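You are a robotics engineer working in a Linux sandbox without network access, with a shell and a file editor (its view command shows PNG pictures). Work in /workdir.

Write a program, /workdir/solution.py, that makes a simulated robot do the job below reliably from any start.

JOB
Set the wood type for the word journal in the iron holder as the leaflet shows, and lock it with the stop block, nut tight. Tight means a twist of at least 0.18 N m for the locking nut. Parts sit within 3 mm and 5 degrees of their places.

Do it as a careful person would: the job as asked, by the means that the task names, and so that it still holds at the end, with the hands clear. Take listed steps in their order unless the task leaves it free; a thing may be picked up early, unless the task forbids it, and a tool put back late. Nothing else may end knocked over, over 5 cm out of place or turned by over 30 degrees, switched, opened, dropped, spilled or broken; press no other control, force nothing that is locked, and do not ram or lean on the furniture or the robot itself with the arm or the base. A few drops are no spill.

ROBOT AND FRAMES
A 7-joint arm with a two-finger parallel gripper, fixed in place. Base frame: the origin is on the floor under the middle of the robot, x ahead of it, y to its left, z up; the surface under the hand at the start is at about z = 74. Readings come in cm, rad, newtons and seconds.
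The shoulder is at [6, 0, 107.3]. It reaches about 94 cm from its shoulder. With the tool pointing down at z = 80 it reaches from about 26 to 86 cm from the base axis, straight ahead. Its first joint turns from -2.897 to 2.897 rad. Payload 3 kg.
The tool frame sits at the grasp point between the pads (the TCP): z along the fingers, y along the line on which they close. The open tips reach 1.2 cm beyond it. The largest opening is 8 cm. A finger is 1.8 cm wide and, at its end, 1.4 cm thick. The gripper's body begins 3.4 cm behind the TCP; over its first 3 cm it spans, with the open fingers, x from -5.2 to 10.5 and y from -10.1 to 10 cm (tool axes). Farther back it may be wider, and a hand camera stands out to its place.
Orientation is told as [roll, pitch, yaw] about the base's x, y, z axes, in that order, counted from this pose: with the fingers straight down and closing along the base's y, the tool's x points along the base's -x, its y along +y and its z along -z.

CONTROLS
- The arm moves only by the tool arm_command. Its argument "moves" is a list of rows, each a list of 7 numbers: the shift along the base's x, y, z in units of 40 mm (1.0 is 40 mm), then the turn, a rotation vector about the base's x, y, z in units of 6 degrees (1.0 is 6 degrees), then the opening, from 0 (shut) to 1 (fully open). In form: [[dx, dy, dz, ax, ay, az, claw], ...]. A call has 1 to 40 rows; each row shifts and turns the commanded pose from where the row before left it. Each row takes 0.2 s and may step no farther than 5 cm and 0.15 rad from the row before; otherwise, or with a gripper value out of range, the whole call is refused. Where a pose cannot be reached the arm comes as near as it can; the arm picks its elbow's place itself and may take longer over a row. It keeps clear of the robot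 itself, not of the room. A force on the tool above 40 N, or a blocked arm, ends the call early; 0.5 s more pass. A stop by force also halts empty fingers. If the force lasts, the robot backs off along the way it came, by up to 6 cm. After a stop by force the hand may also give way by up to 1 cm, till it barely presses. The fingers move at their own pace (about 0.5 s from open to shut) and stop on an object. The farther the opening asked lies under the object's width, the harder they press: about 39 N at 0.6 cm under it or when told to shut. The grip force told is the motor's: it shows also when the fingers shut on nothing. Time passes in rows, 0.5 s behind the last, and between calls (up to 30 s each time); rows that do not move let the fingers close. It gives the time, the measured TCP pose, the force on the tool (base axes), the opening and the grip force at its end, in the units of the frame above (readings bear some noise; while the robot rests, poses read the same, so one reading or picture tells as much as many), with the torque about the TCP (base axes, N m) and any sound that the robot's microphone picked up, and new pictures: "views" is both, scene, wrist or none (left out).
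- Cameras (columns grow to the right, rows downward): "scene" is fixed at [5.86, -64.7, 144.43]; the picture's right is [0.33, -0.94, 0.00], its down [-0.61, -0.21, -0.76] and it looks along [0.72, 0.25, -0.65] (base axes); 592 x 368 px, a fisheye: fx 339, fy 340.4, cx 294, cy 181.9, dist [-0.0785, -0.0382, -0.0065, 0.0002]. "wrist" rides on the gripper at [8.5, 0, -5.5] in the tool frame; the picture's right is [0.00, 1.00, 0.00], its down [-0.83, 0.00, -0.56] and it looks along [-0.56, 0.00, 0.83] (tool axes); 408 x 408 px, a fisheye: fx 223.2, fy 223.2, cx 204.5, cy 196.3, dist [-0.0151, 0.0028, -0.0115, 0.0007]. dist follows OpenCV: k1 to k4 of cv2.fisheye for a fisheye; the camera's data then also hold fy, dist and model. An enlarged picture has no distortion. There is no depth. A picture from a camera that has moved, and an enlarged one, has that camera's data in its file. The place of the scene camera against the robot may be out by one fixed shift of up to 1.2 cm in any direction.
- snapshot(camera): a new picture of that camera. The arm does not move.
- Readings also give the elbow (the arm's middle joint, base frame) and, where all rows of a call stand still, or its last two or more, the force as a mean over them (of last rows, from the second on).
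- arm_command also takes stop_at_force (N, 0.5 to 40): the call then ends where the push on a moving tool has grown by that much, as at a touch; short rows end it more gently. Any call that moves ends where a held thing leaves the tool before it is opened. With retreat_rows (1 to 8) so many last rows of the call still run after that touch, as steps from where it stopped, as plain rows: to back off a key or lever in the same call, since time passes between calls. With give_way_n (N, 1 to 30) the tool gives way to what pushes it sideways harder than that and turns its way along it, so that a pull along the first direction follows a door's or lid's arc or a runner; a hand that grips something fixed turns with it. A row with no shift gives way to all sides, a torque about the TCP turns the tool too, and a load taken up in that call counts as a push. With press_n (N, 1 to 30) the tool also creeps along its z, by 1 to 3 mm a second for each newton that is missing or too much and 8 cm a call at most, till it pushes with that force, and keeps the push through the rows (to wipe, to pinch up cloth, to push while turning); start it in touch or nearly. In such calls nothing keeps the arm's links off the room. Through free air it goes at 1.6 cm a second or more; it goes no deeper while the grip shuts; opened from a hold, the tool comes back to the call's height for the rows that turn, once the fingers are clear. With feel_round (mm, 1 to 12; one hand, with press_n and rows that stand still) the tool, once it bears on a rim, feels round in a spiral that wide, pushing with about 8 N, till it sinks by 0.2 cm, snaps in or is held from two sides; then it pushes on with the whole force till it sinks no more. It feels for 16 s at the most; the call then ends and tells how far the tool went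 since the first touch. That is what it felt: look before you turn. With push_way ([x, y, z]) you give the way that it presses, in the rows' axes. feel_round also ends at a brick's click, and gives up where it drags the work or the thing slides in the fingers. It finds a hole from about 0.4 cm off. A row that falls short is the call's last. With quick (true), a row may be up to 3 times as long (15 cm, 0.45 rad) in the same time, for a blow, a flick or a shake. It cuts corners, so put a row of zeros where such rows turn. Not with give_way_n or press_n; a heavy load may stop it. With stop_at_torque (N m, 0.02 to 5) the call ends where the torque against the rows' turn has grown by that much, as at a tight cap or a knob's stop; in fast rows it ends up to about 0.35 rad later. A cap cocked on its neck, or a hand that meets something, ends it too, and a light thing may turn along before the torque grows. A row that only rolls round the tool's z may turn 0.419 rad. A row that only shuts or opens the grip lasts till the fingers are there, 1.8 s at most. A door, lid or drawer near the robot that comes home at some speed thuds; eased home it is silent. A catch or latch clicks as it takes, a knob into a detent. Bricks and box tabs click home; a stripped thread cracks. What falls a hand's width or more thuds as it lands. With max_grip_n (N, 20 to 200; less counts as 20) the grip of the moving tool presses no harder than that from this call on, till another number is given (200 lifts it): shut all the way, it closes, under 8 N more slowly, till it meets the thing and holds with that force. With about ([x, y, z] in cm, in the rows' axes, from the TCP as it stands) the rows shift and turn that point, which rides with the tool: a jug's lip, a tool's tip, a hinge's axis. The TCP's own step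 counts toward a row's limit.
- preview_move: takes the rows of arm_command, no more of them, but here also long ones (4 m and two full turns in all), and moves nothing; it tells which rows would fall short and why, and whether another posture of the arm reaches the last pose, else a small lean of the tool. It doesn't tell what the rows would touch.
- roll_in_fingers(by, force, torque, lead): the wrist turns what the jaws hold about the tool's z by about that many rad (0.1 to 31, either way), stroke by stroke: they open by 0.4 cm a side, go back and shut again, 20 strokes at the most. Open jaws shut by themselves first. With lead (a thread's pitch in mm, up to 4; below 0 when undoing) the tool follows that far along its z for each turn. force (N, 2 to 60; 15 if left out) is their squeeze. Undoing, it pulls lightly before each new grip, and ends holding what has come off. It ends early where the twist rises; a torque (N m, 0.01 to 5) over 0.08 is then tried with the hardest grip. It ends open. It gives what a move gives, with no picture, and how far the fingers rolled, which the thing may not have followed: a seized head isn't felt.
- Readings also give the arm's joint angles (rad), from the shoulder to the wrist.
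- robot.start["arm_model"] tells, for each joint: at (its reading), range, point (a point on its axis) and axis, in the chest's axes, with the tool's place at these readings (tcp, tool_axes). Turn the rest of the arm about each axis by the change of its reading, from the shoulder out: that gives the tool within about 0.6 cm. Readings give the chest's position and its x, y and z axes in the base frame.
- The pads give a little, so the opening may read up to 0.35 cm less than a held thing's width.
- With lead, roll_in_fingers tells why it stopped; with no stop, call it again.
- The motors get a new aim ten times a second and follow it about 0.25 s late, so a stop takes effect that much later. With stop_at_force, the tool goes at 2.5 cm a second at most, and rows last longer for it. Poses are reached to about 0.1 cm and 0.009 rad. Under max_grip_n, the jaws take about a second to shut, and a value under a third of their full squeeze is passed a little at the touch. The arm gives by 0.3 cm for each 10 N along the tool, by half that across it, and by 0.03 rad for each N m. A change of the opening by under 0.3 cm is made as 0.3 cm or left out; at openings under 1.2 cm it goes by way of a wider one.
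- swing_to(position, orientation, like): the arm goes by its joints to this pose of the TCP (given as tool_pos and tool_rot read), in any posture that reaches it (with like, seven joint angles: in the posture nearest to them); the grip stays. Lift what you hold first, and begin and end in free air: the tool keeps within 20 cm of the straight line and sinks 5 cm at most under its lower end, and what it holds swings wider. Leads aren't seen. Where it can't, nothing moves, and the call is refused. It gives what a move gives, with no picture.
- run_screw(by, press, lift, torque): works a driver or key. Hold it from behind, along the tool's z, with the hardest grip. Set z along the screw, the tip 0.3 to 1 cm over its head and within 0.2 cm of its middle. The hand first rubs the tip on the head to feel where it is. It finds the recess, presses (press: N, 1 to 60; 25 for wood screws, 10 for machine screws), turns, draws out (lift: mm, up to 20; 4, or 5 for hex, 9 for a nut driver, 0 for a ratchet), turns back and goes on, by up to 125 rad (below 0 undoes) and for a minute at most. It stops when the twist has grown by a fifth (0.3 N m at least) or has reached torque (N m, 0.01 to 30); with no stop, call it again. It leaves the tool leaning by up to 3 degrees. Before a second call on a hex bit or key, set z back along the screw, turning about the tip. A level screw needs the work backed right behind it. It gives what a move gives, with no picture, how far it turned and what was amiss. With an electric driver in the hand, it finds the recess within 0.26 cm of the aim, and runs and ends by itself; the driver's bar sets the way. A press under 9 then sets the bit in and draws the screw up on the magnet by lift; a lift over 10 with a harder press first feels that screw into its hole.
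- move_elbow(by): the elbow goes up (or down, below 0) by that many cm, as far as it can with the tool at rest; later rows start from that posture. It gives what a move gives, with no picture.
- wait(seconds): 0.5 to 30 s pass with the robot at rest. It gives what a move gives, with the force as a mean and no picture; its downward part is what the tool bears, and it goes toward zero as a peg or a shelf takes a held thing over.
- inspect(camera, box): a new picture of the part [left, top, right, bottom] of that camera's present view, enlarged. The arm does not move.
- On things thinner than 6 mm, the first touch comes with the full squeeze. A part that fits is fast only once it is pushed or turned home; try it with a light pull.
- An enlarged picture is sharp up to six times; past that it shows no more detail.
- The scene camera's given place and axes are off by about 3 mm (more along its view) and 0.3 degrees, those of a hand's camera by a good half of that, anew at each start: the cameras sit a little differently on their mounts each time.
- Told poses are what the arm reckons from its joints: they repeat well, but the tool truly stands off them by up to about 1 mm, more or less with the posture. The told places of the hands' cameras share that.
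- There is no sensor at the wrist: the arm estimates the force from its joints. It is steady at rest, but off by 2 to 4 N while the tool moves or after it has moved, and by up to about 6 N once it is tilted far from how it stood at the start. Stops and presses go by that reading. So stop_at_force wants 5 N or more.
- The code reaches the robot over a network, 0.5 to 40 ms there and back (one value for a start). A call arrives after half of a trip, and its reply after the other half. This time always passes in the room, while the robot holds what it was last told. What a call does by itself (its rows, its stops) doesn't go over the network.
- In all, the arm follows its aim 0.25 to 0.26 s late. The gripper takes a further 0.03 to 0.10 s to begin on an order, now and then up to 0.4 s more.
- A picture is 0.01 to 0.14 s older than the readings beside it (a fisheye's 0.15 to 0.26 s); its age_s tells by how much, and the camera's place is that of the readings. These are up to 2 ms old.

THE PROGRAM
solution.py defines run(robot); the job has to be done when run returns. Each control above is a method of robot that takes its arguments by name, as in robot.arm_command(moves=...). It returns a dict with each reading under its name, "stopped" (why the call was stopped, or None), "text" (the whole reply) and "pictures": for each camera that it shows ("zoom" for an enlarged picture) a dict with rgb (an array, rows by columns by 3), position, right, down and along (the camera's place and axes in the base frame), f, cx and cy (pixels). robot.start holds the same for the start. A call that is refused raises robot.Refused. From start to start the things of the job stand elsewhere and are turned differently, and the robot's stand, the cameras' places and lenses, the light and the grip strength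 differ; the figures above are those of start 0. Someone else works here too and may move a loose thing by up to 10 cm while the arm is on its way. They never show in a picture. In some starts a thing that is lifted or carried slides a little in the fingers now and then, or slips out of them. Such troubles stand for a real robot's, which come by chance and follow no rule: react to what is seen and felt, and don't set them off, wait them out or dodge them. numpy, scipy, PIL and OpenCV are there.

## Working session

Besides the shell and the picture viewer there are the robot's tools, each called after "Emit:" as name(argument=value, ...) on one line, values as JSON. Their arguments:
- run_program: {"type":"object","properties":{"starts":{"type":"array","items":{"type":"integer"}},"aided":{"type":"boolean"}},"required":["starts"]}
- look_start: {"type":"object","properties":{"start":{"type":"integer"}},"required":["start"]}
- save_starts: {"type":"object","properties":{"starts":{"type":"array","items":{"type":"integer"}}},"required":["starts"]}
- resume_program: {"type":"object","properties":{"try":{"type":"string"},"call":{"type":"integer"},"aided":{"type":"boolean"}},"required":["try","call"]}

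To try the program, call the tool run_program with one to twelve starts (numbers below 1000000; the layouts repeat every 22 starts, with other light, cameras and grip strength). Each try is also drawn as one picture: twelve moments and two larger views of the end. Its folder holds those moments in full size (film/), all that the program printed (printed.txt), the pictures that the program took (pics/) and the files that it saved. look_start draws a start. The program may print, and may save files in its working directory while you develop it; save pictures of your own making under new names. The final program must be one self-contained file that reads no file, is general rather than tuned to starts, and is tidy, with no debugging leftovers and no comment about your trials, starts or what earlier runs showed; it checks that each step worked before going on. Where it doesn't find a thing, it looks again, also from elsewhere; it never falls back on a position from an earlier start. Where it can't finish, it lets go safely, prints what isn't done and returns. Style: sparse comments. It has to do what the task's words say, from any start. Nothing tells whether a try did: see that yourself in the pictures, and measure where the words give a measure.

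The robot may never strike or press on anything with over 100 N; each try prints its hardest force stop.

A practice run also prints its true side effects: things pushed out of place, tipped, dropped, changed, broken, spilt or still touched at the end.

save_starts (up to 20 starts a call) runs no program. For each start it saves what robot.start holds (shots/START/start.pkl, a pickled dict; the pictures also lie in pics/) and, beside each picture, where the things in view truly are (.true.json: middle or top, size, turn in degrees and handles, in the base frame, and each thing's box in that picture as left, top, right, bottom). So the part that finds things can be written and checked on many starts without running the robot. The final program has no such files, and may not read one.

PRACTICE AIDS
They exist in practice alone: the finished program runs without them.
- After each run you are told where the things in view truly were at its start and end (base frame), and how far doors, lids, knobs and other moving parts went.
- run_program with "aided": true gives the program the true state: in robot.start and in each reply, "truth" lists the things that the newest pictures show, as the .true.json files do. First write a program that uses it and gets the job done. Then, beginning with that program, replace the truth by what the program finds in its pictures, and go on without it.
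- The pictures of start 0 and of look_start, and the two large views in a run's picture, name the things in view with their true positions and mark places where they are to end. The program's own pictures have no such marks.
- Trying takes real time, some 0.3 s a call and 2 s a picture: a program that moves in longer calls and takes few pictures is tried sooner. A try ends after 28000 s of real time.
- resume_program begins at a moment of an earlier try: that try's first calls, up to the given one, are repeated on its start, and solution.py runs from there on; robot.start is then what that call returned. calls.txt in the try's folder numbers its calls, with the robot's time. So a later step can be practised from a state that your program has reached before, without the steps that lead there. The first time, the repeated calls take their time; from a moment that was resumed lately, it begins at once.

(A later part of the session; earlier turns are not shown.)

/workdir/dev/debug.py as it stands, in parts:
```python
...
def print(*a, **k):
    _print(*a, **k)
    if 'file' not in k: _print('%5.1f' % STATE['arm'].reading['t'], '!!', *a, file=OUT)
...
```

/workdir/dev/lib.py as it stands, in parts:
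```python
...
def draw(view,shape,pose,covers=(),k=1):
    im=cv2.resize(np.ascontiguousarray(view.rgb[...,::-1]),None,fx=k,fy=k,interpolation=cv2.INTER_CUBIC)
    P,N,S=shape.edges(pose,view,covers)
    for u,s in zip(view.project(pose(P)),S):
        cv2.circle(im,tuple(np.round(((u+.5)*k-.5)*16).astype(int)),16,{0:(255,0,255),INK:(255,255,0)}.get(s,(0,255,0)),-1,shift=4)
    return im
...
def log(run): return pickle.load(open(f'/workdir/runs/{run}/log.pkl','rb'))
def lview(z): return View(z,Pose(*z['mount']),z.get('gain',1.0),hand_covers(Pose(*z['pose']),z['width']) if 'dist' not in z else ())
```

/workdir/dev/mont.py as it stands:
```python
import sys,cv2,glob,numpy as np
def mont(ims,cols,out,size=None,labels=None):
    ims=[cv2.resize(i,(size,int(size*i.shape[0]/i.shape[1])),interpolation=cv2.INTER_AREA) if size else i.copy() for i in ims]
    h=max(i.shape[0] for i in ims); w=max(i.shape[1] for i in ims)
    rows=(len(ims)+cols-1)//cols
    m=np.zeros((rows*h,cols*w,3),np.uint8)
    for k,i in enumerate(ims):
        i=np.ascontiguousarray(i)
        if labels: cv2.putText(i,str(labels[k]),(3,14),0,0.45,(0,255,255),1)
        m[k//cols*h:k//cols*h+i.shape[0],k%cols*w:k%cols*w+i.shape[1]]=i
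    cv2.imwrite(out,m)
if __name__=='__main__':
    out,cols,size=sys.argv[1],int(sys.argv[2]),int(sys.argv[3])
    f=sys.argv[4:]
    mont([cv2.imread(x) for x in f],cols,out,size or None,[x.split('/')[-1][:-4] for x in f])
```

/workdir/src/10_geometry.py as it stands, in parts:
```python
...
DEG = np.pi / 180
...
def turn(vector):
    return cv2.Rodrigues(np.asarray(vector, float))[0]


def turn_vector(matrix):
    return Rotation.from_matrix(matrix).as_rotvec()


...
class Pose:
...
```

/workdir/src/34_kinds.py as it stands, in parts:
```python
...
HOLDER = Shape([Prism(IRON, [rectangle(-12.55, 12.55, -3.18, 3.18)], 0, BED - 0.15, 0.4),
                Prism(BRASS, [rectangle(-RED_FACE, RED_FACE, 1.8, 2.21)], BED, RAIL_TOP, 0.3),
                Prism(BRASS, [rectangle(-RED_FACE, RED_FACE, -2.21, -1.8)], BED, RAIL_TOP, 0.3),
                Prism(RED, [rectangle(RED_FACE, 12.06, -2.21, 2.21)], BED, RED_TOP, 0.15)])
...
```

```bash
        self.arm.opening = OPEN
        self.arm.shift(max(TABLE + 20 - self.arm.tool.p[2], 0) * Z, still=3)


def run(robot):
    setter = Setter(robot)
    for stage in (setter.prepare, setter.work):
        try:
            stage()
        except Missing as missing:
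            print(f'Could not find {missing}.')
            break
        except (Trouble, robot.Refused) as trouble:
            print(f'Gave up: {trouble}.')
            break
    try:
        setter.stand_clear()
    except (Trouble, robot.Refused) as trouble:
        print(f'Could not stand clear: {trouble}.')
    left = [TITLES[name] for name in STEPS if name not in setter.bench.seated]
    print(f"Not set: {', '.join(left)}." if left else 'The type is set and locked.')
E
python3 - <<'E'
f='/workdir/src/34_kinds.py'
s=open(f).read()
s=s.replace("STEPS = ROW + ['stop', 'nut']\n","STEPS = ROW + ['stop', 'nut']\nTITLES = {name: f'the {name}' + ' block' * (name != 'nut') for name in STEPS}\n")
open(f,'w').write(s)
E
cat > dev/debug.py <<'E'
import pickle, traceback, sys, time
LOG, TRUTH, STATE = [], {}, {}
OUT = open('trace.txt', 'w', buffering=1)
def rnd(x):
    if isinstance(x, (float, np.floating)): return round(float(x), 2)
    if isinstance(x, (np.ndarray, list, tuple)): return str(np.round(np.array(x, float), 2).tolist()).replace(' ', '')
    return x
def trace(*a):
    print('%5.1f' % STATE['arm'].reading['t'], *[rnd(x) for x in a], file=OUT)
_print = print
def print(*a, **k):
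    _print(*a, **k)
    if 'file' not in k: _print('%5.1f' % STATE['arm'].reading['t'], '!!', *a, file=OUT)
def short(n): return {'flower block':'flower','stop block':'stop','locking nut':'nut'}.get(n) or (n.split()[1].upper() if n.startswith('letter') else n)
def note(r):
    t = r.get('truth') or []
    for x in (t['things'] if isinstance(t, dict) else t): TRUTH[short(x['name'])] = x
class Spy:
    def __init__(s, robot): s.robot, s.start, s.Refused = robot, robot.start, robot.Refused; note(s.start)
    def __getattr__(s, name):
        def call(**k):
            r = getattr(s.robot, name)(**k); note(r); STATE['calls'] = STATE.get('calls', 0) + 1
            if name == 'preview_move' and 'would fall short' in r: print('      preview:', repr(r['text'])[:130], file=OUT)
            if r.get('stopped') and 'stop_at_force' not in k: print('      stopped:', r['stopped'], r.get('force'), 'call', STATE['calls'], file=OUT)
            for p in r['pictures'].values():
                a = STATE['arm']; z = dict(p); z.update(tag='%.0f' % a.reading['t'], pose=(a.tool.p, a.tool.R), width=a.width, truth=dict(TRUTH), mount=(a.mount.p, a.mount.R), holder=(STATE['w'].bench.holder.p, STATE['w'].bench.holder.R), gain=a.gain, call=STATE['calls']); LOG.append(z)
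            return r
        return call
_init = Setter.__init__
def init(self, robot):
    _init(self, robot); STATE['arm'] = self.arm; STATE['w'] = self
Setter.__init__ = init
_run = run
def run(robot):
    t0 = time.time()
    try: _run(Spy(robot))
    except Exception: traceback.print_exc(file=sys.stdout); traceback.print_exc(file=OUT)
    print('calls', STATE.get('calls'), 'pics', len(LOG), 'real', round(time.time() - t0), file=OUT)
    pickle.dump(LOG, open('log.pkl', 'wb'))
E
grep -n "fingers rolled" -r runs/012_start10/printed.txt | head -2; sed -n '/rolled/,+12p' runs/012_start10/printed.txt | head -30; python3 dev/build.py debug; python3 -m pyflakes solution.py 2>/dev/null | head
```

```text
159:fingers rolled: 19.548
173:fingers rolled: 15.533
607.8 rolled [0.08, -0.03, 0.63] t: 607.8
tool_pos: [62.43, 7.92, 80.25]
tool_rot: [0.059, -0.068, -2.283]
force: [-0.3, -1.1, 0.6]
mean force: [-0.23, -0.68, 0.55]
moment: [0.12, -0.11, -0.06]
gripper_width: 3.87
grip_force: 0.1
joint angles: [0.867, 0.67, -0.686, 2.094, 0.579, 0.606, 2.073]
elbow: [25.89, 15.4, 128.1]
chest position: [-0.01, -0.01, 107.29]
chest axes: [[1.0, 0.0, 0.0], [0.0, 1.0, 0.0], [0.0, 0.0, 1.0]]
fingers rolled: 19.548
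667.8 rolled [0.06, -0.03, 0.5] t: 667.8
tool_pos: [62.43, 7.94, 80.12]
tool_rot: [0.038, -0.077, -2.121]
force: [0.5, -0.9, 2.1]
mean force: [0.5, -0.8, 2.13]
moment: [0.15, 0.02, -0.01]
gripper_width: 3.78
grip_force: 0.1
joint angles: [0.717, 0.609, -0.541, 2.103, 0.414, 0.569, 2.016]
elbow: [26.79, 12.51, 129.1]
chest position: [-0.01, -0.01, 107.29]
chest axes: [[1.0, 0.0, 0.0], [0.0, 1.0, 0.0], [0.0, 0.0, 1.0]]
fingers rolled: 15.533
691.6 rolled [0.07, -0.04, 0.45] t: 691.6
tool_pos: [62.42, 7.93, 80.07]
tool_rot: [-0.064, -0.045, -0.709]
force: [0.1, 0.2, 1.8]
1707 lines
```

Emit:
run_program(starts=[10,9,17])

```text
start 10: the program ran to its end; ended at 927 s after 667 calls; force stops 0; side effects: none; picture: runs/013_start10/film.png
truly, at the start (base frame, cm): letter j block middle [61.3, -29.0, 76.1], turned 17.0 degrees; letter o block middle [58.8, 19.3, 76.1], turned 176.0 degrees; letter u block middle [73.6, -33.5, 76.1], turned 67.0 degrees; letter r block middle [74.5, 30.0, 76.1], turned -101.0 degrees; letter n block middle [72.8, -3.9, 76.1], turned -31.0 degrees; letter a block middle [62.8, 33.4, 75.2], turned -92.0 degrees; letter l block middle [78.7, 14.3, 75.2], turned 99.0 degrees; flower block middle [51.9, -28.1, 75.9], turned 46.0 degrees; stop block middle [78.0, -22.7, 75.6], turned 27.0 degrees; locking nut middle [71.6, 10.5, 75.6], turned -51.0 degrees; letter t block middle [63.5, 18.5, 76.1], turned -90.0 degrees; yellow t-shirt middle [59.3, 50.0, 77.2], its own corners (two of the hem, then the upper outer ends) [[51.4, 49.5, 74.1], [58.6, 50.4, 74.1], [64.2, 40.1, 74.1], [53.8, 57.6, 74.1]], the middle of its top edge [67.7, 47.7, 74.5], 20% lying open
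truly, at the end (base frame, cm): letter j block middle [62.5, -11.8, 77.3], turned -90.0 degrees; letter o block middle [62.5, -9.9, 77.3], turned -90.0 degrees; letter u block middle [62.5, -7.5, 77.3], turned -90.0 degrees; letter r block middle [62.4, -5.2, 77.3], turned -90.0 degrees; letter n block middle [62.5, -2.8, 77.3], turned -90.0 degrees; letter a block middle [62.4, -0.2, 77.3], turned -90.0 degrees; letter l block middle [62.4, 2.1, 77.3], turned -90.0 degrees; flower block middle [62.5, 4.5, 77.3], turned 90.0 degrees; stop block middle [62.4, 7.8, 77.1], turned 90.0 degrees; locking nut middle [62.4, 7.8, 78.8], turned -63.0 degrees; iron type holder middle [62.5, -1.5, 77.0], turned -90.0 degrees; letter t block middle [63.5, 18.5, 76.1], turned -90.0 degrees; blue project board middle [64.5, -1.5, 74.4], turned -90.0 degrees; type leaflet middle [91.5, -1.5, 87.3], turned -90.0 degrees; letter e block middle [63.5, -21.5, 76.1], turned -90.0 degrees
While setting the U block: it no longer lies where it was seen.
While setting the U block: the holder is not where it was.
While setting the U block: the holder is not where it was.
While setting the U block: the holder is not where it was.
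While setting the U block: it no longer lies where it was seen.
While setting the U block: the holder is not where it was.
While setting the U block: the holder is not where it was.
While setting the U block: it does not go down into its place.
While setting the L block: it has shifted in the fingers.
While setting the L block: it has shifted in the fingers.
The type is set and locked.

start 9: the program ran to its end; ended at 558 s after 314 calls; force stops 0; side effects: none; picture: runs/013_start9/film.png
truly, at the start (base frame, cm): letter j block middle [67.9, -34.6, 76.1], turned -173.0 degrees; letter o block middle [60.2, 25.5, 76.1], turned 47.0 degrees; letter u block middle [62.4, -46.3, 75.2], turned 21.0 degrees; letter r block middle [72.5, 27.1, 75.9], turned 23.0 degrees; letter n block middle [74.6, -28.0, 76.1], turned 151.0 degrees; letter a block middle [65.6, 30.5, 75.2], turned 83.0 degrees; letter l block middle [69.4, 4.5, 76.1], turned 125.0 degrees; flower block middle [58.9, -35.4, 76.1], turned -40.0 degrees; stop block middle [69.9, -8.7, 75.9], turned -48.0 degrees; letter e block middle [63.5, -26.5, 76.1], turned -90.0 degrees
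truly, at the end (base frame, cm): letter j block middle [62.5, -16.8, 77.3], turned -90.0 degrees; letter o block middle [62.5, -14.9, 77.3], turned 90.0 degrees; letter u block middle [62.5, -12.5, 77.3], turned -90.0 degrees; letter r block middle [62.5, -10.2, 77.3], turned -90.0 degrees; letter n block middle [62.5, -7.8, 77.3], turned -90.0 degrees; letter a block middle [62.5, -5.2, 77.3], turned -90.0 degrees; letter l block middle [62.5, -2.9, 77.3], turned -90.0 degrees; flower block middle [62.5, -0.5, 77.3], turned 90.0 degrees; stop block middle [62.4, 2.8, 77.1], turned -89.0 degrees; locking nut middle [62.4, 2.8, 78.8], turned -136.0 degrees; iron type holder middle [62.5, -6.5, 77.0], turned -90.0 degrees; letter t block middle [63.5, 13.5, 76.1], turned -90.0 degrees; blue project board middle [64.5, -6.5, 74.4], turned -90.0 degrees; type leaflet middle [90.5, -8.7, 87.3], turned -92.0 degrees; letter e block middle [63.5, -26.5, 76.1], turned -90.0 degrees
The type is set and locked.

start 17: the program ran to its end; ended at 684 s after 414 calls; force stops 0; side effects: none; picture: runs/013_start17/film.png
truly, at the start (base frame, cm): letter j block middle [62.2, -33.8, 76.1], turned -63.0 degrees; letter o block middle [55.3, 29.5, 76.1], turned -4.0 degrees; letter u block middle [75.5, -32.2, 76.1], turned -164.0 degrees; letter r block middle [73.3, 23.2, 76.1], turned 116.0 degrees; letter n block middle [70.9, -3.7, 76.1], turned -134.0 degrees; letter a block middle [65.8, 25.6, 76.1], turned -169.0 degrees; letter l block middle [78.5, 19.7, 75.2], turned -86.0 degrees; flower block middle [49.4, -29.8, 75.2], turned 26.0 degrees; stop block middle [77.6, -2.4, 75.6], turned 36.0 degrees; locking nut middle [75.3, -10.4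, 75.6], turned 165.0 degrees; iron type holder middle [62.5, -1.5, 77.0], turned -90.0 degrees; blue project board middle [64.5, -1.5, 74.4], turned -90.0 degrees; letter e block middle [63.5, -21.5, 76.1], turned -90.0 degrees; letter t block middle [63.5, 18.5, 76.1], turned -90.0 degrees
truly, at the end (base frame, cm): letter j block middle [62.5, -11.8, 77.3], turned -90.0 degrees; letter o block middle [62.5, -9.9, 77.3], turned -90.0 degrees; letter u block middle [62.5, -7.5, 77.3], turned -90.0 degrees; letter r block middle [62.4, -5.2, 77.3], turned -90.0 degrees; letter n block middle [62.4, -2.8, 77.3], turned -90.0 degrees; letter a block middle [62.5, -0.2, 77.3], turned -90.0 degrees; letter l block middle [62.5, 2.1, 77.3], turned -90.0 degrees; flower block middle [62.5, 4.4, 77.3], turned 90.0 degrees; stop block middle [62.4, 7.8, 77.1], turned 91.0 degrees; locking nut middle [62.4, 7.8, 78.8], turned -159.0 degrees; iron type holder middle [62.5, -1.5, 77.0], turned -90.0 degrees; letter t block middle [63.5, 18.5, 76.1], turned -90.0 degrees; blue project board middle [64.5, -1.5, 74.4], turned -90.0 degrees; type leaflet middle [91.5, -1.5, 87.3], turned -90.0 degrees; letter e block middle [63.5, -21.5, 76.1], turned -90.0 degrees
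While setting the L block: it has shifted in the fingers.
While setting the stop block: the holder is not where it was.
The type is set and locked.
```

```bash
cd /workdir; cut -c1-170 runs/013_start10/trace.txt | head -150
```

```text
  4.6 holder 0.54 [-0.02,0.12] 0.12
 16.4 holder 0.36 [-0.06,-0.12] -0.03 [-0.02,-0.09,0.04] [-0.04,0.07,0.02]
 21.3 leaflet [[-23.91,19.09,-0.77],[25.16,19.39,-0.77],[0.54,33.51,23.9]]
 23.9 saw 1 [-34.75,-0.63,0.8] A 0.86 1.67 [62.8,33.67,75.12]
 23.9 saw 1 [-21.15,-3.65,0.8] O 0.85 0.13 [58.85,19.72,75.95]
 23.9 saw 1 [-20.75,-0.36,0.8] T 0.74 0.34 [63.53,18.92,75.93]
 35.8 saw 1 [-31.0,12.36,0.8] R 0.76 0.78 [74.68,29.99,75.93]
 39.1 saw 1 [-11.81,9.22,0.8] nut 0.87 7.84 [71.9,10.73,75.63]
 39.1 saw 1 [1.69,10.4,0.8] N 0.84 0.42 [73.03,-3.6,75.9]
 39.1 saw 1 [-15.5,15.63,0.8] L 0.86 0.33 [78.86,14.53,75.09]
 45.9 saw 1 [25.64,-10.74,0.8] flower 0.92 22.2 [52.16,-27.88,75.66]
 45.9 saw 1 [20.15,0.17,0.8] E 0.82 0.02 [63.68,-21.21,75.98]
 49.6 saw 1 [21.5,15.96,0.8] stop 0.9 13.08 [78.27,-22.51,75.14]
 53.4 saw 1 [32.09,11.04,0.8] U 0.87 0.16 [73.57,-33.08,75.99]
 53.4 saw 1 [28.28,-1.26,0.8] J 0.8 0.72 [61.32,-28.61,75.98]
 53.4 saw 1 [42.48,-0.58,0.8] flower 0.51 179.81 [60.06,-44.22,75.14]
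 65.8 saw 1 [27.45,-1.38,1.08] J 0.86 0.89 [61.41,-28.63,75.95]
 65.8 examined J 0.86 0.88 0.0 [61.4,-28.65,76.05]
 65.8 square 0.33 4.97
 68.5 hover 0.94 [0.04,-0.03,-0.12]
 73.1 gripped 3.33 3.38 [0.04,-0.06,0.0] [-2.2,0.2,3.0]
 79.6 in hand 0.67 [-0.09,0.04,-0.02] [0.03,1.28,0.01]
 79.6 holder 0.53 [0.05,-0.15] 0.03
 87.1 down [0.0,0.0] [-0.0,-0.05,-0.13] [0.1,-1.8,-0.4] False
 89.4 slid [0.22,0.01,0.07] [-2.1,0.1,0.0] False
 93.0 seated J 0.58 [0.16,0.03,-0.0] [0.0,-0.0,-0.12]
 95.4 saw 1 [-20.93,-3.62,1.05] O 0.88 0.22 [58.94,19.19,75.94]
 95.4 examined O 0.88 0.86 0.0 [58.93,19.2,76.05]
 95.4 square 0.15 4.97
 99.2 hover 0.94 [0.02,0.29,-0.07]
103.9 gripped 3.33 3.38 [-0.13,0.07,0.01] [0.7,-0.2,1.8]
110.0 in hand 0.85 [-0.03,0.2,0.11] [0.01,-0.67,0.06]
110.0 holder 0.68 [-0.1,-0.28] 0.13
116.4 down [0.0,0.0] [-0.01,0.04,0.0] [-0.4,0.6,1.4] False
118.7 slid [0.08,-0.01,-0.01] [-0.5,5.4,1.0] False
122.2 seated J 0.62 [0.08,-0.0,-0.0] [0.0,-0.0,-0.63]
122.2 seated O 0.74 [0.08,-0.05,0.0] [0.0,-0.0,-0.46]
124.5 saw 1 [32.02,11.2,1.09] U 0.86 0.24 [73.5,-33.06,75.98]
124.5 examined U 0.86 0.82 0.0 [73.5,-33.08,76.05]
124.5 square 0.26 4.97
132.3 hover 0.35 [0.23,-0.31,-0.07]
132.3 !! While setting the U block: it no longer lies where it was seen.
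137.2 holder 0.53 [0.18,0.55] -0.18
151.8 holder 0.42 [-0.11,-0.13] -0.03 [0.05,-0.0,-0.14] [-0.01,0.01,0.05]
154.3 seated J 0.67 [0.09,0.1,-0.0] [0.0,-0.0,-0.85]
154.3 seated O 0.6 [0.07,0.02,0.0] [-0.0,0.0,0.33]
158.0 saw 1 [31.91,10.83,1.15] U 0.84 0.56 [73.71,-33.66,76.03]
158.0 examined U 0.84 0.85 0.0 [73.71,-33.65,76.05]
158.0 square 0.26 4.97
160.6 hover 0.93 [-0.05,-0.04,0.02]
165.3 gripped 3.33 3.38 [0.0,0.07,-0.05] [-3.8,-0.2,0.5]
175.2 in hand 0.48 [-0.06,0.03,0.05] [-0.0,-0.25,0.02]
175.2 holder 0.19 [-0.03,-0.04] -0.05
175.2 !! While setting the U block: the holder is not where it was.
181.2 put [0.03,-0.05,0.03] [0.8,-0.9,2.5] None [18.08,-6.44,2.28]
187.9 holder 0.54 [-0.05,-0.06] 0.11
189.6 seated J 0.62 [-0.06,-0.07,0.0] [0.0,-0.0,-1.06]
189.6 seated O 0.54 [-0.1,-0.14,0.0] [-0.0,0.0,2.56]
191.5 saw 1 [18.01,-6.44,1.19] U 0.87 1.04 [56.38,-19.16,76.09]
191.5 examined U 0.87 0.87 0.0 [56.39,-19.17,76.05]
191.5 square 0.08 4.97
196.2 hover 0.48 [-0.26,0.0,0.0]
200.9 gripped 3.33 3.39 [0.0,-0.01,-0.05] [-0.7,-0.8,1.8]
204.9 in hand 0.47 [0.05,0.02,0.09] [0.03,-0.81,-0.02]
204.9 holder 0.25 [-0.0,0.18] -0.18
204.9 !! While setting the U block: the holder is not where it was.
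210.8 put [0.05,-0.01,0.4] [1.4,-0.6,0.8] stopped in row 8: the force on the tool changed by as much as was asked; the commanded pose now lies on the row's line, as far a
217.3 holder 0.54 [-0.09,-0.05] 0.12
219.0 seated J 0.6 [-0.1,-0.05,0.0] [0.0,-0.0,1.16]
219.0 seated O 0.52 [-0.11,-0.12,0.0] [-0.0,0.0,1.88]
220.9 saw 1 [17.96,-6.42,1.58] U 0.87 0.79 [56.41,-18.97,76.02]
220.9 examined U 0.87 0.85 0.0 [56.41,-18.98,76.05]
220.9 square 0.08 4.97
225.7 hover 0.91 [-0.41,0.04,-0.01]
230.3 gripped 3.33 3.4 [0.05,0.03,-0.07] [-1.4,-0.8,2.2]
234.4 in hand 0.48 [-0.05,0.05,0.0] [-0.05,-0.52,0.05]
234.4 holder 0.33 [0.01,0.25] 0.0
234.4 !! While setting the U block: the holder is not where it was.
240.6 put [-0.07,-0.02,0.04] [-1.4,1.9,1.0] None [17.98,-6.42,2.23]
247.3 holder 0.54 [-0.12,-0.04] 0.12
249.1 seated J 0.57 [-0.1,-0.03,0.0] [0.0,0.0,1.3]
249.1 seated O 0.52 [-0.11,-0.11,0.0] [-0.0,0.0,2.51]
251.0 saw 1 [17.98,-6.53,1.21] U 0.87 0.75 [56.34,-19.14,76.1]
251.0 examined U 0.87 0.86 0.0 [56.34,-19.15,76.05]
251.0 square 0.08 4.97
255.7 hover 0.12 [-0.38,0.01,0.04]
255.7 !! While setting the U block: it no longer lies where it was seen.
259.8 holder 0.54 [-0.11,-0.07] 0.07
261.5 seated J 0.59 [-0.09,-0.04,0.0] [0.0,0.0,1.26]
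261.5 seated O 0.55 [-0.11,-0.13,0.0] [-0.0,0.0,3.1]
263.5 saw 1 [17.98,-6.31,1.15] nut -0.43 84.66 [54.35,-21.26,76.2]
263.5 saw 1 [23.48,-5.82,0.8] U 0.84 0.16 [57.17,-24.53,76.01]
271.6 saw 1 [23.36,-5.49,1.11] U 0.87 0.94 [57.21,-24.52,76.09]
271.6 examined U 0.87 0.87 0.0 [57.22,-24.54,76.05]
271.6 square 0.09 4.97
276.5 hover 0.91 [-0.44,-0.0,-0.01]
281.2 gripped 3.33 3.38 [0.01,-0.04,-0.01] [-1.1,0.1,2.1]
285.4 in hand 0.48 [-0.0,0.04,-0.04] [0.01,-0.4,0.01]
285.4 holder 0.27 [-0.04,0.2] -0.26
285.4 !! While setting the U block: the holder is not where it was.
291.7 put [0.01,-0.03,0.04] [0.4,0.0,-0.8] None [18.0,-6.43,2.25]
298.4 holder 0.54 [-0.1,-0.09] 0.12
300.1 seated J 0.6 [-0.12,-0.05,0.0] [0.0,0.0,0.99]
300.1 seated O 0.54 [-0.13,-0.13,0.0] [-0.0,0.0,2.72]
302.0 saw 1 [17.99,-6.46,1.21] U 0.87 1.11 [56.38,-19.15,76.12]
302.0 examined U 0.87 0.85 0.0 [56.39,-19.16,76.05]
302.0 square 0.08 4.97
306.7 hover 0.48 [-0.26,-0.01,-0.01]
311.4 gripped 3.33 3.38 [0.0,0.0,0.02] [-1.9,-1.6,0.6]
315.5 in hand 0.51 [-0.0,0.04,-0.03] [0.03,-0.41,-0.01]
315.5 holder 0.18 [0.01,0.11] -0.05
315.5 !! While setting the U block: the holder is not where it was.
321.5 put [0.07,-0.01,0.08] [0.1,1.3,3.1] None [17.96,-6.42,2.29]
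328.2 holder 0.55 [-0.1,-0.07] 0.12
329.9 seated J 0.62 [-0.1,-0.06,0.0] [0.0,0.0,1.15]
329.9 seated O 0.53 [-0.1,-0.15,0.0] [-0.0,0.0,2.82]
331.9 saw 1 [17.97,-6.4,1.25] U 0.87 1.15 [56.44,-19.15,76.11]
331.9 examined U 0.87 0.85 0.0 [56.44,-19.16,76.05]
331.9 square 0.08 4.97
336.7 hover 0.91 [-0.42,0.05,-0.0]
341.5 gripped 3.33 3.39 [-0.01,0.0,-0.06] [-0.2,0.3,-1.1]
345.6 in hand 0.49 [0.05,0.05,0.07] [0.03,-0.63,-0.01]
345.6 holder 0.36 [-0.02,0.24] 0.02
349.7 down [0.0,0.0] [-0.01,-0.02,0.86] [0.3,0.5,1.3] True
351.2 down [0.0,0.0] [0.02,-0.0,0.84] [0.6,0.2,1.9] True
353.9 down [0.0,0.09] [-0.01,0.15,0.85] [-0.2,-2.2,2.2] True
358.9 down [0.0,-0.09] [0.04,-0.05,0.85] [0.1,1.2,0.3] True
364.8 down [-0.2,0.17] [-0.16,0.27,0.87] [-0.5,-0.3,0.1] True
370.4 down [-0.2,-0.17] [-0.21,-0.11,0.84] [-0.2,0.1,-0.5] True
370.4 !! While setting the U block: it does not go down into its place.
378.3 put [-0.0,0.01,0.01] [-0.8,-0.1,1.5] None [17.93,-6.66,2.31]
385.0 holder 0.53 [-0.07,-0.3] 0.07
399.7 holder 0.59 [0.34,-0.19] 0.08 [-0.23,-0.22,-0.12] [0.03,-0.02,-0.14]
402.1 seated J 0.62 [-0.06,-0.02,0.0] [0.0,0.0,-0.62]
402.1 seated O 0.53 [-0.1,-0.05,0.0] [-0.0,0.0,0.5]
404.1 saw 1 [17.67,-6.27,1.18] U 0.87 0.33 [56.1,-19.3,76.06]
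404.1 examined U 0.87 0.87 0.0 [56.1,-19.31,76.05]
404.1 square 0.08 4.97
410.3 hover 0.91 [0.02,-0.02,-0.02]
414.9 gripped 3.33 3.39 [0.01,-0.06,-0.07] [-2.4,-2.0,0.2]
419.0 in hand 0.77 [0.01,0.05,-0.0] [-0.07,-0.18,0.07]
419.0 holder 0.65 [0.0,-0.01] -0.04
428.4 down [0.0,0.0] [-0.05,0.01,0.15] [0.8,-0.8,1.2] False
431.2 slid [0.09,-0.0,-0.04] [0.1,4.4,2.8] False
435.2 seated O 0.61 [0.04,-0.01,0.0] [-0.0,0.0,0.15]
435.2 seated U 0.75 [0.06,-0.0,0.0] [-0.0,0.0,-0.06]
438.2 saw 1 [-31.38,12.38,1.03] R 0.75 0.97 [74.36,30.08,75.97]
438.2 examined R 0.75 0.72 0.0 [74.37,30.06,76.05]
438.2 square 0.01 4.97
446.0 hover 0.8 [-0.0,0.01,-0.03]
```

```bash
cd /workdir && head -3 runs/013_start9/trace.txt runs/013_start17/trace.txt; grep -h "holder 0" runs/013_start9/trace.txt runs/013_start17/trace.txt | cut -c1-100| awk '{printf "%s %s %s | ", $1,$3,$4}'; echo; cat > /tmp/o.py <<'E'
exec(open('/workdir/dev/lib.py').read())
L=log('013_start10')
for i,z in enumerate(L[:12]): print(i,z['tag'],z['rgb'].shape,round(z['f']))
H=Pose((62.5,-1.5,74.9),turn(-Z*np.pi/2))
late=[z for z in L if float(z['tag'])>402][0]; m=Pose(*late['mount']); print(m.p,turn_vector(m.R)/DEG,late['holder'][0])
ims=[]
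for z in L[3:8]:
    v=lview(z); v.camera=v.told@m; ims.append(draw(v,HOLDER,Pose(*late['holder'])))
for z in L[3:8]:
    v=lview(z); v.camera=v.told@Pose(*L[9]['mount']); ims.append(draw(v,HOLDER,Pose(*L[9]['holder'])))
mont(ims,5,'/tmp/a.png',400)
E
python3 /tmp/o.py
```

```text
==> runs/013_start9/trace.txt <==
  5.0 holder 0.54 [0.05,0.19] -0.0
 17.1 holder 0.57 [0.03,0.01] 0.05 [-0.08,0.01,0.07] [-0.08,0.03,-0.09]
 22.2 leaflet [[-24.69,19.11,-0.77],[23.93,17.07,-0.77],[0.22,32.43,23.85]]

==> runs/013_start17/trace.txt <==
  4.1 holder 0.59 [-0.05,0.15] 0.01
 16.0 holder 0.63 [-0.15,-0.08] 0.06 [0.02,-0.1,0.08] [-0.02,0.05,-0.07]
 21.1 leaflet [[-23.71,19.03,-0.78],[25.33,19.0,-0.78],[0.82,33.22,23.93]]
5.0 0.54 [0.05,0.19] | 17.1 0.57 [0.03,0.01] | 73.7 0.74 [-0.01,-0.02] | 104.2 0.68 [-0.05,-0.05] | 133.8 0.82 [0.0,0.03] | 178.6 0.71 [0.01,0.03] | 213.1 0.64 [0.01,-0.03] | 245.0 0.8 [0.0,0.0] | 273.6 0.61 [-0.0,-0.01] | 305.3 0.62 [-0.0,-0.01] | 339.9 0.38 [0.0,0.04] | 406.1 0.37 [0.01,-0.0] | 4.1 0.59 [-0.05,0.15] | 16.0 0.63 [-0.15,-0.08] | 82.3 0.66 [-0.0,0.01] | 115.1 0.6 [0.02,-0.0] | 144.3 0.63 [-0.0,0.01] | 180.3 0.52 [0.0,-0.02] | 211.2 0.47 [0.0,0.02] | 241.6 0.57 [-0.0,0.03] | 299.2 0.52 [-0.0,-0.05] | 312.6 0.48 [0.1,0.06] | 329.2 0.54 [0.0,0.02] | 359.4 0.6 [-0.0,-0.01] | 420.2 0.33 [0.0,0.01] | 433.2 0.42 [0.08,0.05] | 453.9 0.37 [-0.0,0.01] | 499.0 0.38 [-0.0,-0.0] | 
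0 2 (408, 408, 3) 223
1 5 (408, 408, 3) 95
2 5 (408, 408, 3) 372
3 9 (408, 408, 3) 682
4 10 (408, 408, 3) 682
5 16 (408, 408, 3) 680
6 20 (408, 408, 3) 332
7 21 (408, 408, 3) 332
8 24 (408, 408, 3) 292
9 24 (408, 408, 3) 1522
10 24 (408, 408, 3) 1307
11 24 (408, 408, 3) 1364
[-0.19585049 -0.31436479 -0.2235285 ] [-0.02048541  0.05300902 -0.0744885 ] [62.39350362 -1.42245488 74.9       ]
```

View /tmp/a.png

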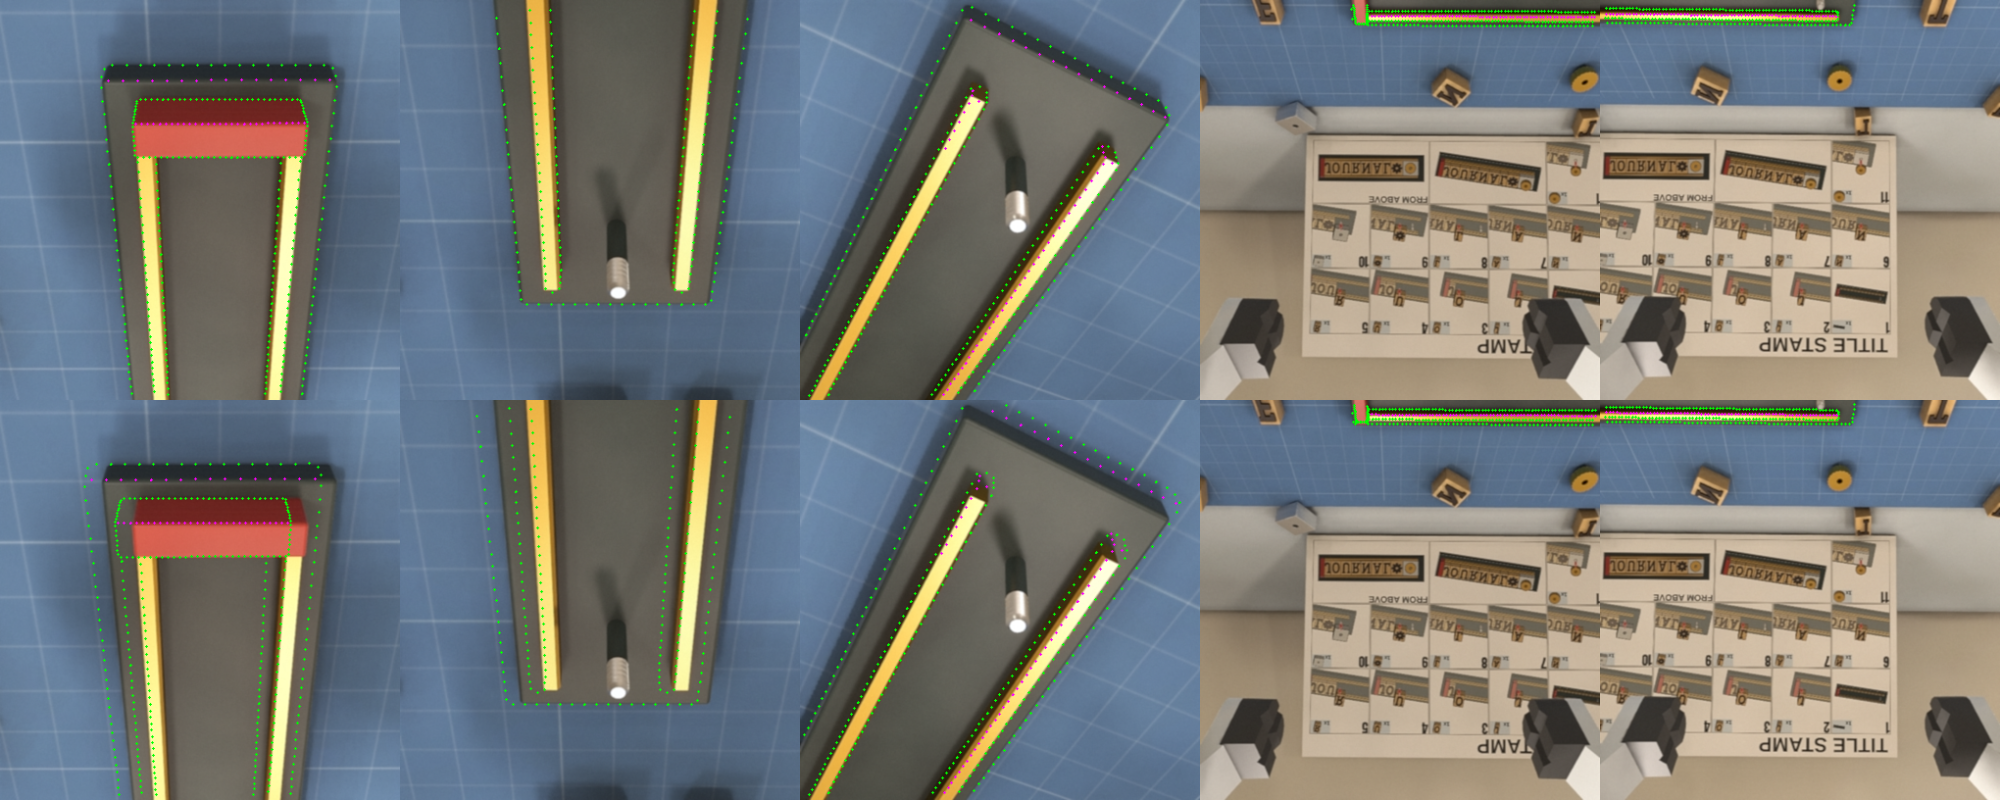

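```bash
cd /workdir && cut -c1-150 runs/013_start10/trace.txt | tail -n +190 | grep -v -E "examined|square| saw 1" ; echo; awk '$1>285' runs/013_start17/trace.txt | cut -c1-150 | grep -v -E "examined|square| saw 1"
```

```text
564.1 gripped 3.33 3.38 [0.06,-0.04,-0.11] [-1.9,1.0,0.7]
572.5 in hand 0.3 [0.38,-0.03,0.1] [0.04,1.32,-0.03]
572.5 !! While setting the L block: it has shifted in the fingers.
578.2 put [0.01,0.05,0.5] [-0.1,-1.3,1.0] stopped in row 6: the force on the tool changed by as much as was asked; the commanded pose now lies on the 
584.5 holder 0.5 [0.0,0.03] 0.27
585.8 seated J 0.54 [-0.08,-0.04,0.0] [0.0,0.0,-0.16]
585.8 seated O 0.6 [-0.04,-0.08,0.0] [-0.0,0.0,-0.35]
585.8 seated U 0.68 [-0.02,-0.05,0.0] [-0.0,0.0,-0.04]
585.8 seated R 0.42 [0.03,-0.05,0.0] [-0.0,0.0,-0.27]
585.8 seated N 0.46 [0.04,-0.01,0.0] [-0.0,0.0,-0.68]
585.8 seated A 0.59 [0.04,-0.06,0.0] [0.0,-0.0,-0.17]
591.0 hover 0.89 [-0.0,-0.03,-0.03]
595.6 gripped 3.33 3.38 [0.05,-0.09,-0.04] [0.0,0.2,1.0]
600.0 in hand 0.88 [-0.02,0.04,-0.03] [0.11,-0.18,-0.06]
600.0 holder 0.64 [0.0,-0.02] -0.01
600.0 !! While setting the L block: it has shifted in the fingers.
606.6 put [0.0,-0.04,-0.02] [-1.3,0.1,0.8] None [-26.19,-6.2,2.22]
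612.9 holder 0.55 [0.06,0.14] 0.18
614.2 seated J 0.56 [-0.08,-0.05,0.0] [0.0,0.0,-0.09]
614.2 seated O 0.66 [-0.04,-0.07,0.0] [-0.0,0.0,0.07]
614.2 seated U 0.64 [-0.02,-0.05,0.0] [-0.0,0.0,0.48]
614.2 seated R 0.45 [0.03,-0.06,0.0] [-0.0,0.0,0.0]
614.2 seated N 0.42 [0.03,-0.0,0.0] [-0.0,0.0,-1.05]
614.2 seated A 0.6 [0.04,-0.05,0.0] [0.0,-0.0,0.01]
619.5 hover 0.89 [0.01,-0.01,-0.01]
624.1 gripped 3.33 3.38 [0.05,-0.01,-0.02] [-1.5,0.1,2.7]
628.5 in hand 0.88 [-0.05,0.07,0.02] [0.01,-0.44,0.03]
628.5 holder 0.66 [0.0,-0.02] -0.01
635.0 down [0.0,0.0] [0.01,0.01,-0.06] [0.8,-0.8,-0.2] False
637.3 slid [0.12,-0.0,0.05] [-0.5,3.8,1.6] False
640.9 seated A 0.57 [0.07,0.02,0.0] [0.0,-0.0,1.02]
640.9 seated L 0.7 [0.09,0.01,0.0] [0.0,0.0,0.32]
650.6 saw 2 [26.59,-10.64,0.89] flower 0.91 21.88 [51.79,-28.02,75.79]
656.1 hover 0.89 [0.01,-0.05,0.08]
660.7 gripped 3.33 3.37 [-0.03,-0.08,0.04] [-1.4,3.2,0.7]
666.0 in hand 0.71 [0.09,0.03,0.28] [0.06,1.64,-0.01]
666.0 holder 0.62 [-0.0,0.03] -0.02
671.7 down [0.0,0.0] [0.01,0.02,0.08] [-0.9,0.1,-0.6] False
674.0 slid [0.18,0.06,-0.01] [0.1,3.5,-0.2] False
677.5 seated L 0.57 [0.16,-0.0,0.0] [0.0,0.0,0.32]
677.5 seated flower 0.61 [0.15,0.04,0.0] [-0.0,-0.0,0.24]
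686.5 saw 2 [21.2,15.49,0.55] stop 0.67 13.46 [77.93,-22.59,75.46]
686.5 shift stop 0.38 4.97 [-0.06,0.13,-0.99]
692.8 hover 0.88 [0.02,-0.09,-0.05]
697.9 gripped 3.39 3.38 [0.03,0.02,0.05] [-0.6,1.0,2.4]
706.0 put [0.02,0.05,0.01] [-1.3,1.2,0.9] None [23.9,-6.28,2.36]
717.5 saw 2 [23.64,-6.27,0.84] stop 0.87 0.37 [56.17,-25.06,75.74]
723.7 hover 0.95 [0.02,0.06,-0.06]
728.4 gripped 3.39 3.38 [0.07,0.04,-0.08] [-0.2,0.0,0.6]
733.4 in hand 0.92 [-0.11,0.03,0.05] [0.03,-0.63,-0.04]
733.4 holder 0.58 [0.0,0.04] 0.03
740.7 down [0.0,0.0] [0.06,-0.03,2.76] [-0.4,0.7,2.1] True
742.1 down [0.0,0.0] [0.05,-0.02,2.76] [-0.3,0.9,2.1] True
749.7 down [-0.1,0.0] [-0.12,-0.01,-0.14] [-0.6,0.7,3.3] False
753.3 seated flower 0.52 [0.05,0.01,0.0] [-0.0,-0.0,0.24]
753.3 seated stop 0.82 [0.05,0.0,-0.0] [-0.0,0.0,0.22]
759.1 saw 2 [-12.03,9.06,0.61] nut 0.84 2.81 [71.49,10.63,75.51]
763.0 hover 0.89 [0.01,0.02,0.03]
767.7 gripped 2.5 2.56 [0.04,-0.02,-0.11] [1.1,-0.4,1.3]
771.3 in hand 0.83 [-0.06,0.07,0.04] [0.0,0.0,0.0]
771.3 holder 0.39 [0.01,-0.04] 0.01
774.5 down [0.0,0.0] [0.04,0.03,0.38] [1.5,0.1,2.2] True
776.0 down [0.0,0.0] [-0.13,-0.07,-0.0] [1.2,-1.4,1.9] True
837.8 rolled 0.2 19.55 3.97 None
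      stopped: the twist at the wrist rose to the torque asked for [-0.2, -1.6, 1.0] call 663
923.2 rolled -0.12 18.26 3.78 the twist at the wrist rose to the torque asked for
925.6 seated nut 0.85 [-0.11,-0.13,-0.0] [-0.0,-0.0,0.48]
927.2 !! The type is set and locked.
calls 667 pics 223 real 1059

289.4 hover 0.92 [-0.02,0.06,0.0]
294.7 gripped 3.32 3.38 [0.02,-0.02,0.06] [0.5,-0.8,1.5]
299.2 in hand 0.88 [-0.08,-0.0,0.05] [-0.11,0.41,0.1]
299.2 holder 0.52 [-0.0,-0.05] -0.03
299.2 !! While setting the L block: it has shifted in the fingers.
306.0 put [0.01,-0.0,0.0] [-0.8,-0.1,0.9] None [-23.86,-6.48,2.41]
312.6 holder 0.48 [0.1,0.06] 0.22
314.0 seated J 0.56 [0.0,-0.05,0.0] [-0.0,0.0,-0.3]
314.0 seated O 0.61 [0.03,-0.05,0.0] [-0.0,0.0,-1.13]
314.0 seated U 0.58 [0.05,-0.03,0.0] [-0.0,0.0,-0.9]
314.0 seated R 0.4 [0.1,-0.05,0.0] [-0.0,0.0,0.06]
314.0 seated N 0.48 [0.03,-0.05,0.0] [-0.0,0.0,0.34]
314.0 seated A 0.55 [0.05,0.02,0.0] [-0.0,0.0,0.1]
320.0 hover 0.9 [-0.02,-0.01,0.02]
324.7 gripped 3.32 3.39 [0.01,-0.03,0.07] [-0.6,-1.0,1.1]
329.2 in hand 0.88 [-0.01,-0.03,-0.03] [0.06,-0.26,-0.02]
329.2 holder 0.54 [0.0,0.02] -0.04
335.9 down [0.0,0.0] [-0.02,-0.01,0.67] [0.2,0.7,1.2] True
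338.0 down [0.0,0.0] [-0.01,-0.01,-0.02] [0.9,-1.4,1.0] False
340.4 slid [0.09,-0.0,-0.04] [0.8,3.0,-1.3] False
344.0 seated A 0.56 [0.07,-0.01,0.0] [-0.0,0.0,0.84]
344.0 seated L 0.7 [0.11,-0.02,0.0] [0.0,0.0,0.03]
349.2 hover 0.87 [-0.04,0.0,-0.01]
353.9 gripped 3.32 3.38 [0.0,-0.05,-0.07] [0.1,-1.4,0.9]
359.4 in hand 0.9 [0.07,-0.05,0.02] [0.07,-0.05,-0.05]
359.4 holder 0.6 [-0.0,-0.01] -0.02
365.0 down [0.0,0.0] [-0.02,0.01,0.06] [1.1,-0.9,0.4] False
367.4 slid [0.12,0.02,-0.05] [-0.8,2.3,0.8] False
371.0 seated L 0.63 [0.07,-0.0,0.0] [0.0,0.0,0.3]
371.0 seated flower 0.69 [0.07,0.01,0.0] [-0.0,0.0,-0.01]
377.3 saw 2 [0.86,15.1,0.64] stop 0.83 14.88 [77.68,-2.44,75.55]
377.3 shift stop 1.85 4.97 [0.26,0.34,-0.9]
383.1 hover 0.84 [0.09,0.03,-0.1]
387.8 gripped 3.37 3.38 [0.05,-0.04,0.06] [1.0,-0.4,0.5]
396.5 put [-0.02,0.08,0.06] [0.6,-0.7,0.5] None [-23.67,-6.54,2.74]
407.0 saw 2 [-23.89,-6.5,0.86] stop 0.86 0.45 [56.07,22.3,75.76]
411.5 hover 0.93 [-0.01,0.06,-0.02]
416.2 gripped 3.38 3.38 [0.02,0.05,-0.04] [-0.2,-0.5,1.9]
420.2 in hand 0.92 [-0.06,-0.03,0.03] [-0.08,-0.58,0.05]
420.2 holder 0.33 [0.0,0.01] 0.04
420.2 !! While setting the stop block: the holder is not where it was.
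426.4 put [0.01,0.06,0.08] [-0.4,-1.1,0.4] None [-23.94,-6.55,2.29]
433.2 holder 0.42 [0.08,0.05] 0.18
434.8 seated J 0.56 [-0.03,-0.05,0.0] [-0.0,0.0,-0.1]
434.8 seated O 0.63 [-0.0,-0.06,0.0] [-0.0,0.0,-0.2]
434.8 seated U 0.65 [0.01,-0.02,0.0] [-0.0,0.0,-1.02]
434.8 seated R 0.42 [0.04,-0.08,0.0] [-0.0,0.0,-0.88]
434.8 seated N 0.52 [0.05,-0.02,0.0] [-0.0,0.0,-2.39]
434.8 seated A 0.47 [0.07,-0.04,0.0] [-0.0,0.0,-0.78]
434.8 seated L 0.46 [0.07,-0.02,0.0] [-0.0,0.0,-1.78]
434.8 seated flower 0.61 [0.08,0.03,0.0] [0.0,-0.0,-1.06]
440.9 saw 2 [-23.91,-6.48,0.88] stop 0.94 0.97 [56.09,22.32,75.78]
445.3 hover 0.94 [-0.01,0.07,-0.06]
450.0 gripped 3.38 3.41 [0.04,0.02,0.05] [0.6,-1.2,1.3]
453.9 in hand 0.92 [-0.05,-0.04,0.05] [-0.1,0.5,0.05]
453.9 holder 0.37 [-0.0,0.01] 0.01
463.3 down [0.0,0.0] [-0.01,-0.01,1.58] [0.3,-0.4,0.7] True
464.8 down [0.0,0.0] [-0.01,0.0,1.58] [-0.2,0.0,1.6] True
471.9 down [-0.1,0.0] [-0.14,-0.02,-0.05] [0.3,-1.4,-0.6] False
475.9 seated flower 0.48 [0.05,0.04,0.0] [0.0,0.0,0.07]
475.9 seated stop 0.78 [0.05,0.02,-0.0] [-0.0,0.0,0.78]
484.1 saw 2 [8.9,12.75,0.68] nut 0.8 1.93 [75.34,-10.48,75.57]
489.2 hover 0.89 [0.05,0.01,-0.05]
493.9 gripped 2.52 2.56 [0.01,-0.06,0.05] [-1.5,-1.8,1.7]
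499.0 in hand 0.85 [0.05,-0.03,-0.01] [0.0,-0.0,0.0]
499.0 holder 0.38 [-0.0,-0.0] 0.02
502.8 down [0.0,0.0] [-0.05,-0.03,0.06] [-0.6,-1.6,1.0] True
565.2 rolled 0.25 19.55 3.94 None
635.7 rolled -0.01 18.85 3.97 None
      stopped: the twist at the wrist rose to the torque asked for [0.5, -0.1, -0.8] call 410
679.5 rolled 0.02 3.63 3.75 the twist at the wrist rose to the torque asked for
682.0 seated nut 0.88 [0.02,-0.05,-0.0] [0.0,-0.0,-0.01]
683.6 !! The type is set and locked.
calls 414 pics 138 real 760
```

```bash
cd /workdir && ls runs/013_start9 runs/013_start9/film; tail -5 runs/013_start9/calls.txt | cut -c1-250; du -sh runs; df -h . | tail -1; awk '$1>330' runs/013_start9/trace.txt | cut -c1-150 | grep -v -E "examined|square| saw 1"
```

```text
runs/013_start9:
calls.txt
film
film.png
log.pkl
pics
printed.txt
solution.py
trace.txt

runs/013_start9/film:
00_0s.png
01_22s.png
02_46s.png
03_67s.png
04_90s.png
05_116s.png
06_154s.png
07_201s.png
08_253s.png
09_298s.png
10_372s.png
11_558s.png
310 554.1 s roll_in_fingers
311 555.4 s arm_command
312 556.5 s arm_command
313 556.6 s inspect
314 558.1 s arm_command
938M	runs
/dev/vda        252G  2.4G   79G   3% /
330.6 hover 0.93 [-0.04,0.07,-0.18]
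335.4 gripped 3.38 3.38 [0.01,-0.02,-0.02] [-1.1,0.0,0.4]
339.9 in hand 0.82 [-0.11,-0.07,0.06] [-0.05,0.3,0.06]
339.9 holder 0.38 [0.0,0.04] -0.01
352.0 down [0.0,0.0] [0.03,-0.0,0.03] [-0.3,-1.1,0.2] False
355.6 seated flower 0.51 [0.1,-0.01,0.0] [0.0,0.0,-0.13]
355.6 seated stop 0.75 [0.14,-0.02,-0.0] [0.0,-0.0,0.36]
362.5 saw 2 [-2.39,14.86,0.13] nut 0.88 52.17 [77.49,-4.0,75.03]
362.5 shift nut 2.69 4.16 [-0.14,-0.02,-0.99]
368.6 hover 0.95 [-0.03,-0.01,0.0]
373.4 gripped 2.35 2.56 [0.0,-0.04,-0.01] [-1.4,-0.5,0.5]
382.5 put [-0.05,0.04,0.09] [-0.4,-1.8,-0.3] None [-23.32,-6.57,2.01]
392.8 saw 2 [-23.74,-6.42,0.7] nut 0.85 1.9 [56.2,17.34,75.6]
397.4 hover 0.9 [-0.0,0.03,-0.14]
402.2 gripped 2.35 2.56 [0.0,-0.02,0.03] [-0.3,0.7,0.9]
406.1 in hand 0.88 [-0.0,-0.08,0.07] [-0.0,0.0,0.0]
406.1 holder 0.37 [0.01,-0.0] 0.0
413.4 down [0.0,0.0] [-0.01,-0.04,0.02] [-0.8,-1.8,2.8] False
475.7 rolled 0.31 19.55 3.77 None
      stopped: the twist at the wrist rose to the torque asked for [0.1, 0.2, -0.7] call 310
554.1 rolled 0.04 18.43 3.7 the twist at the wrist rose to the torque asked for
556.5 seated nut 0.82 [-0.07,-0.08,-0.0] [0.0,0.0,-0.08]
558.1 !! The type is set and locked.
calls 314 pics 104 real 594
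```

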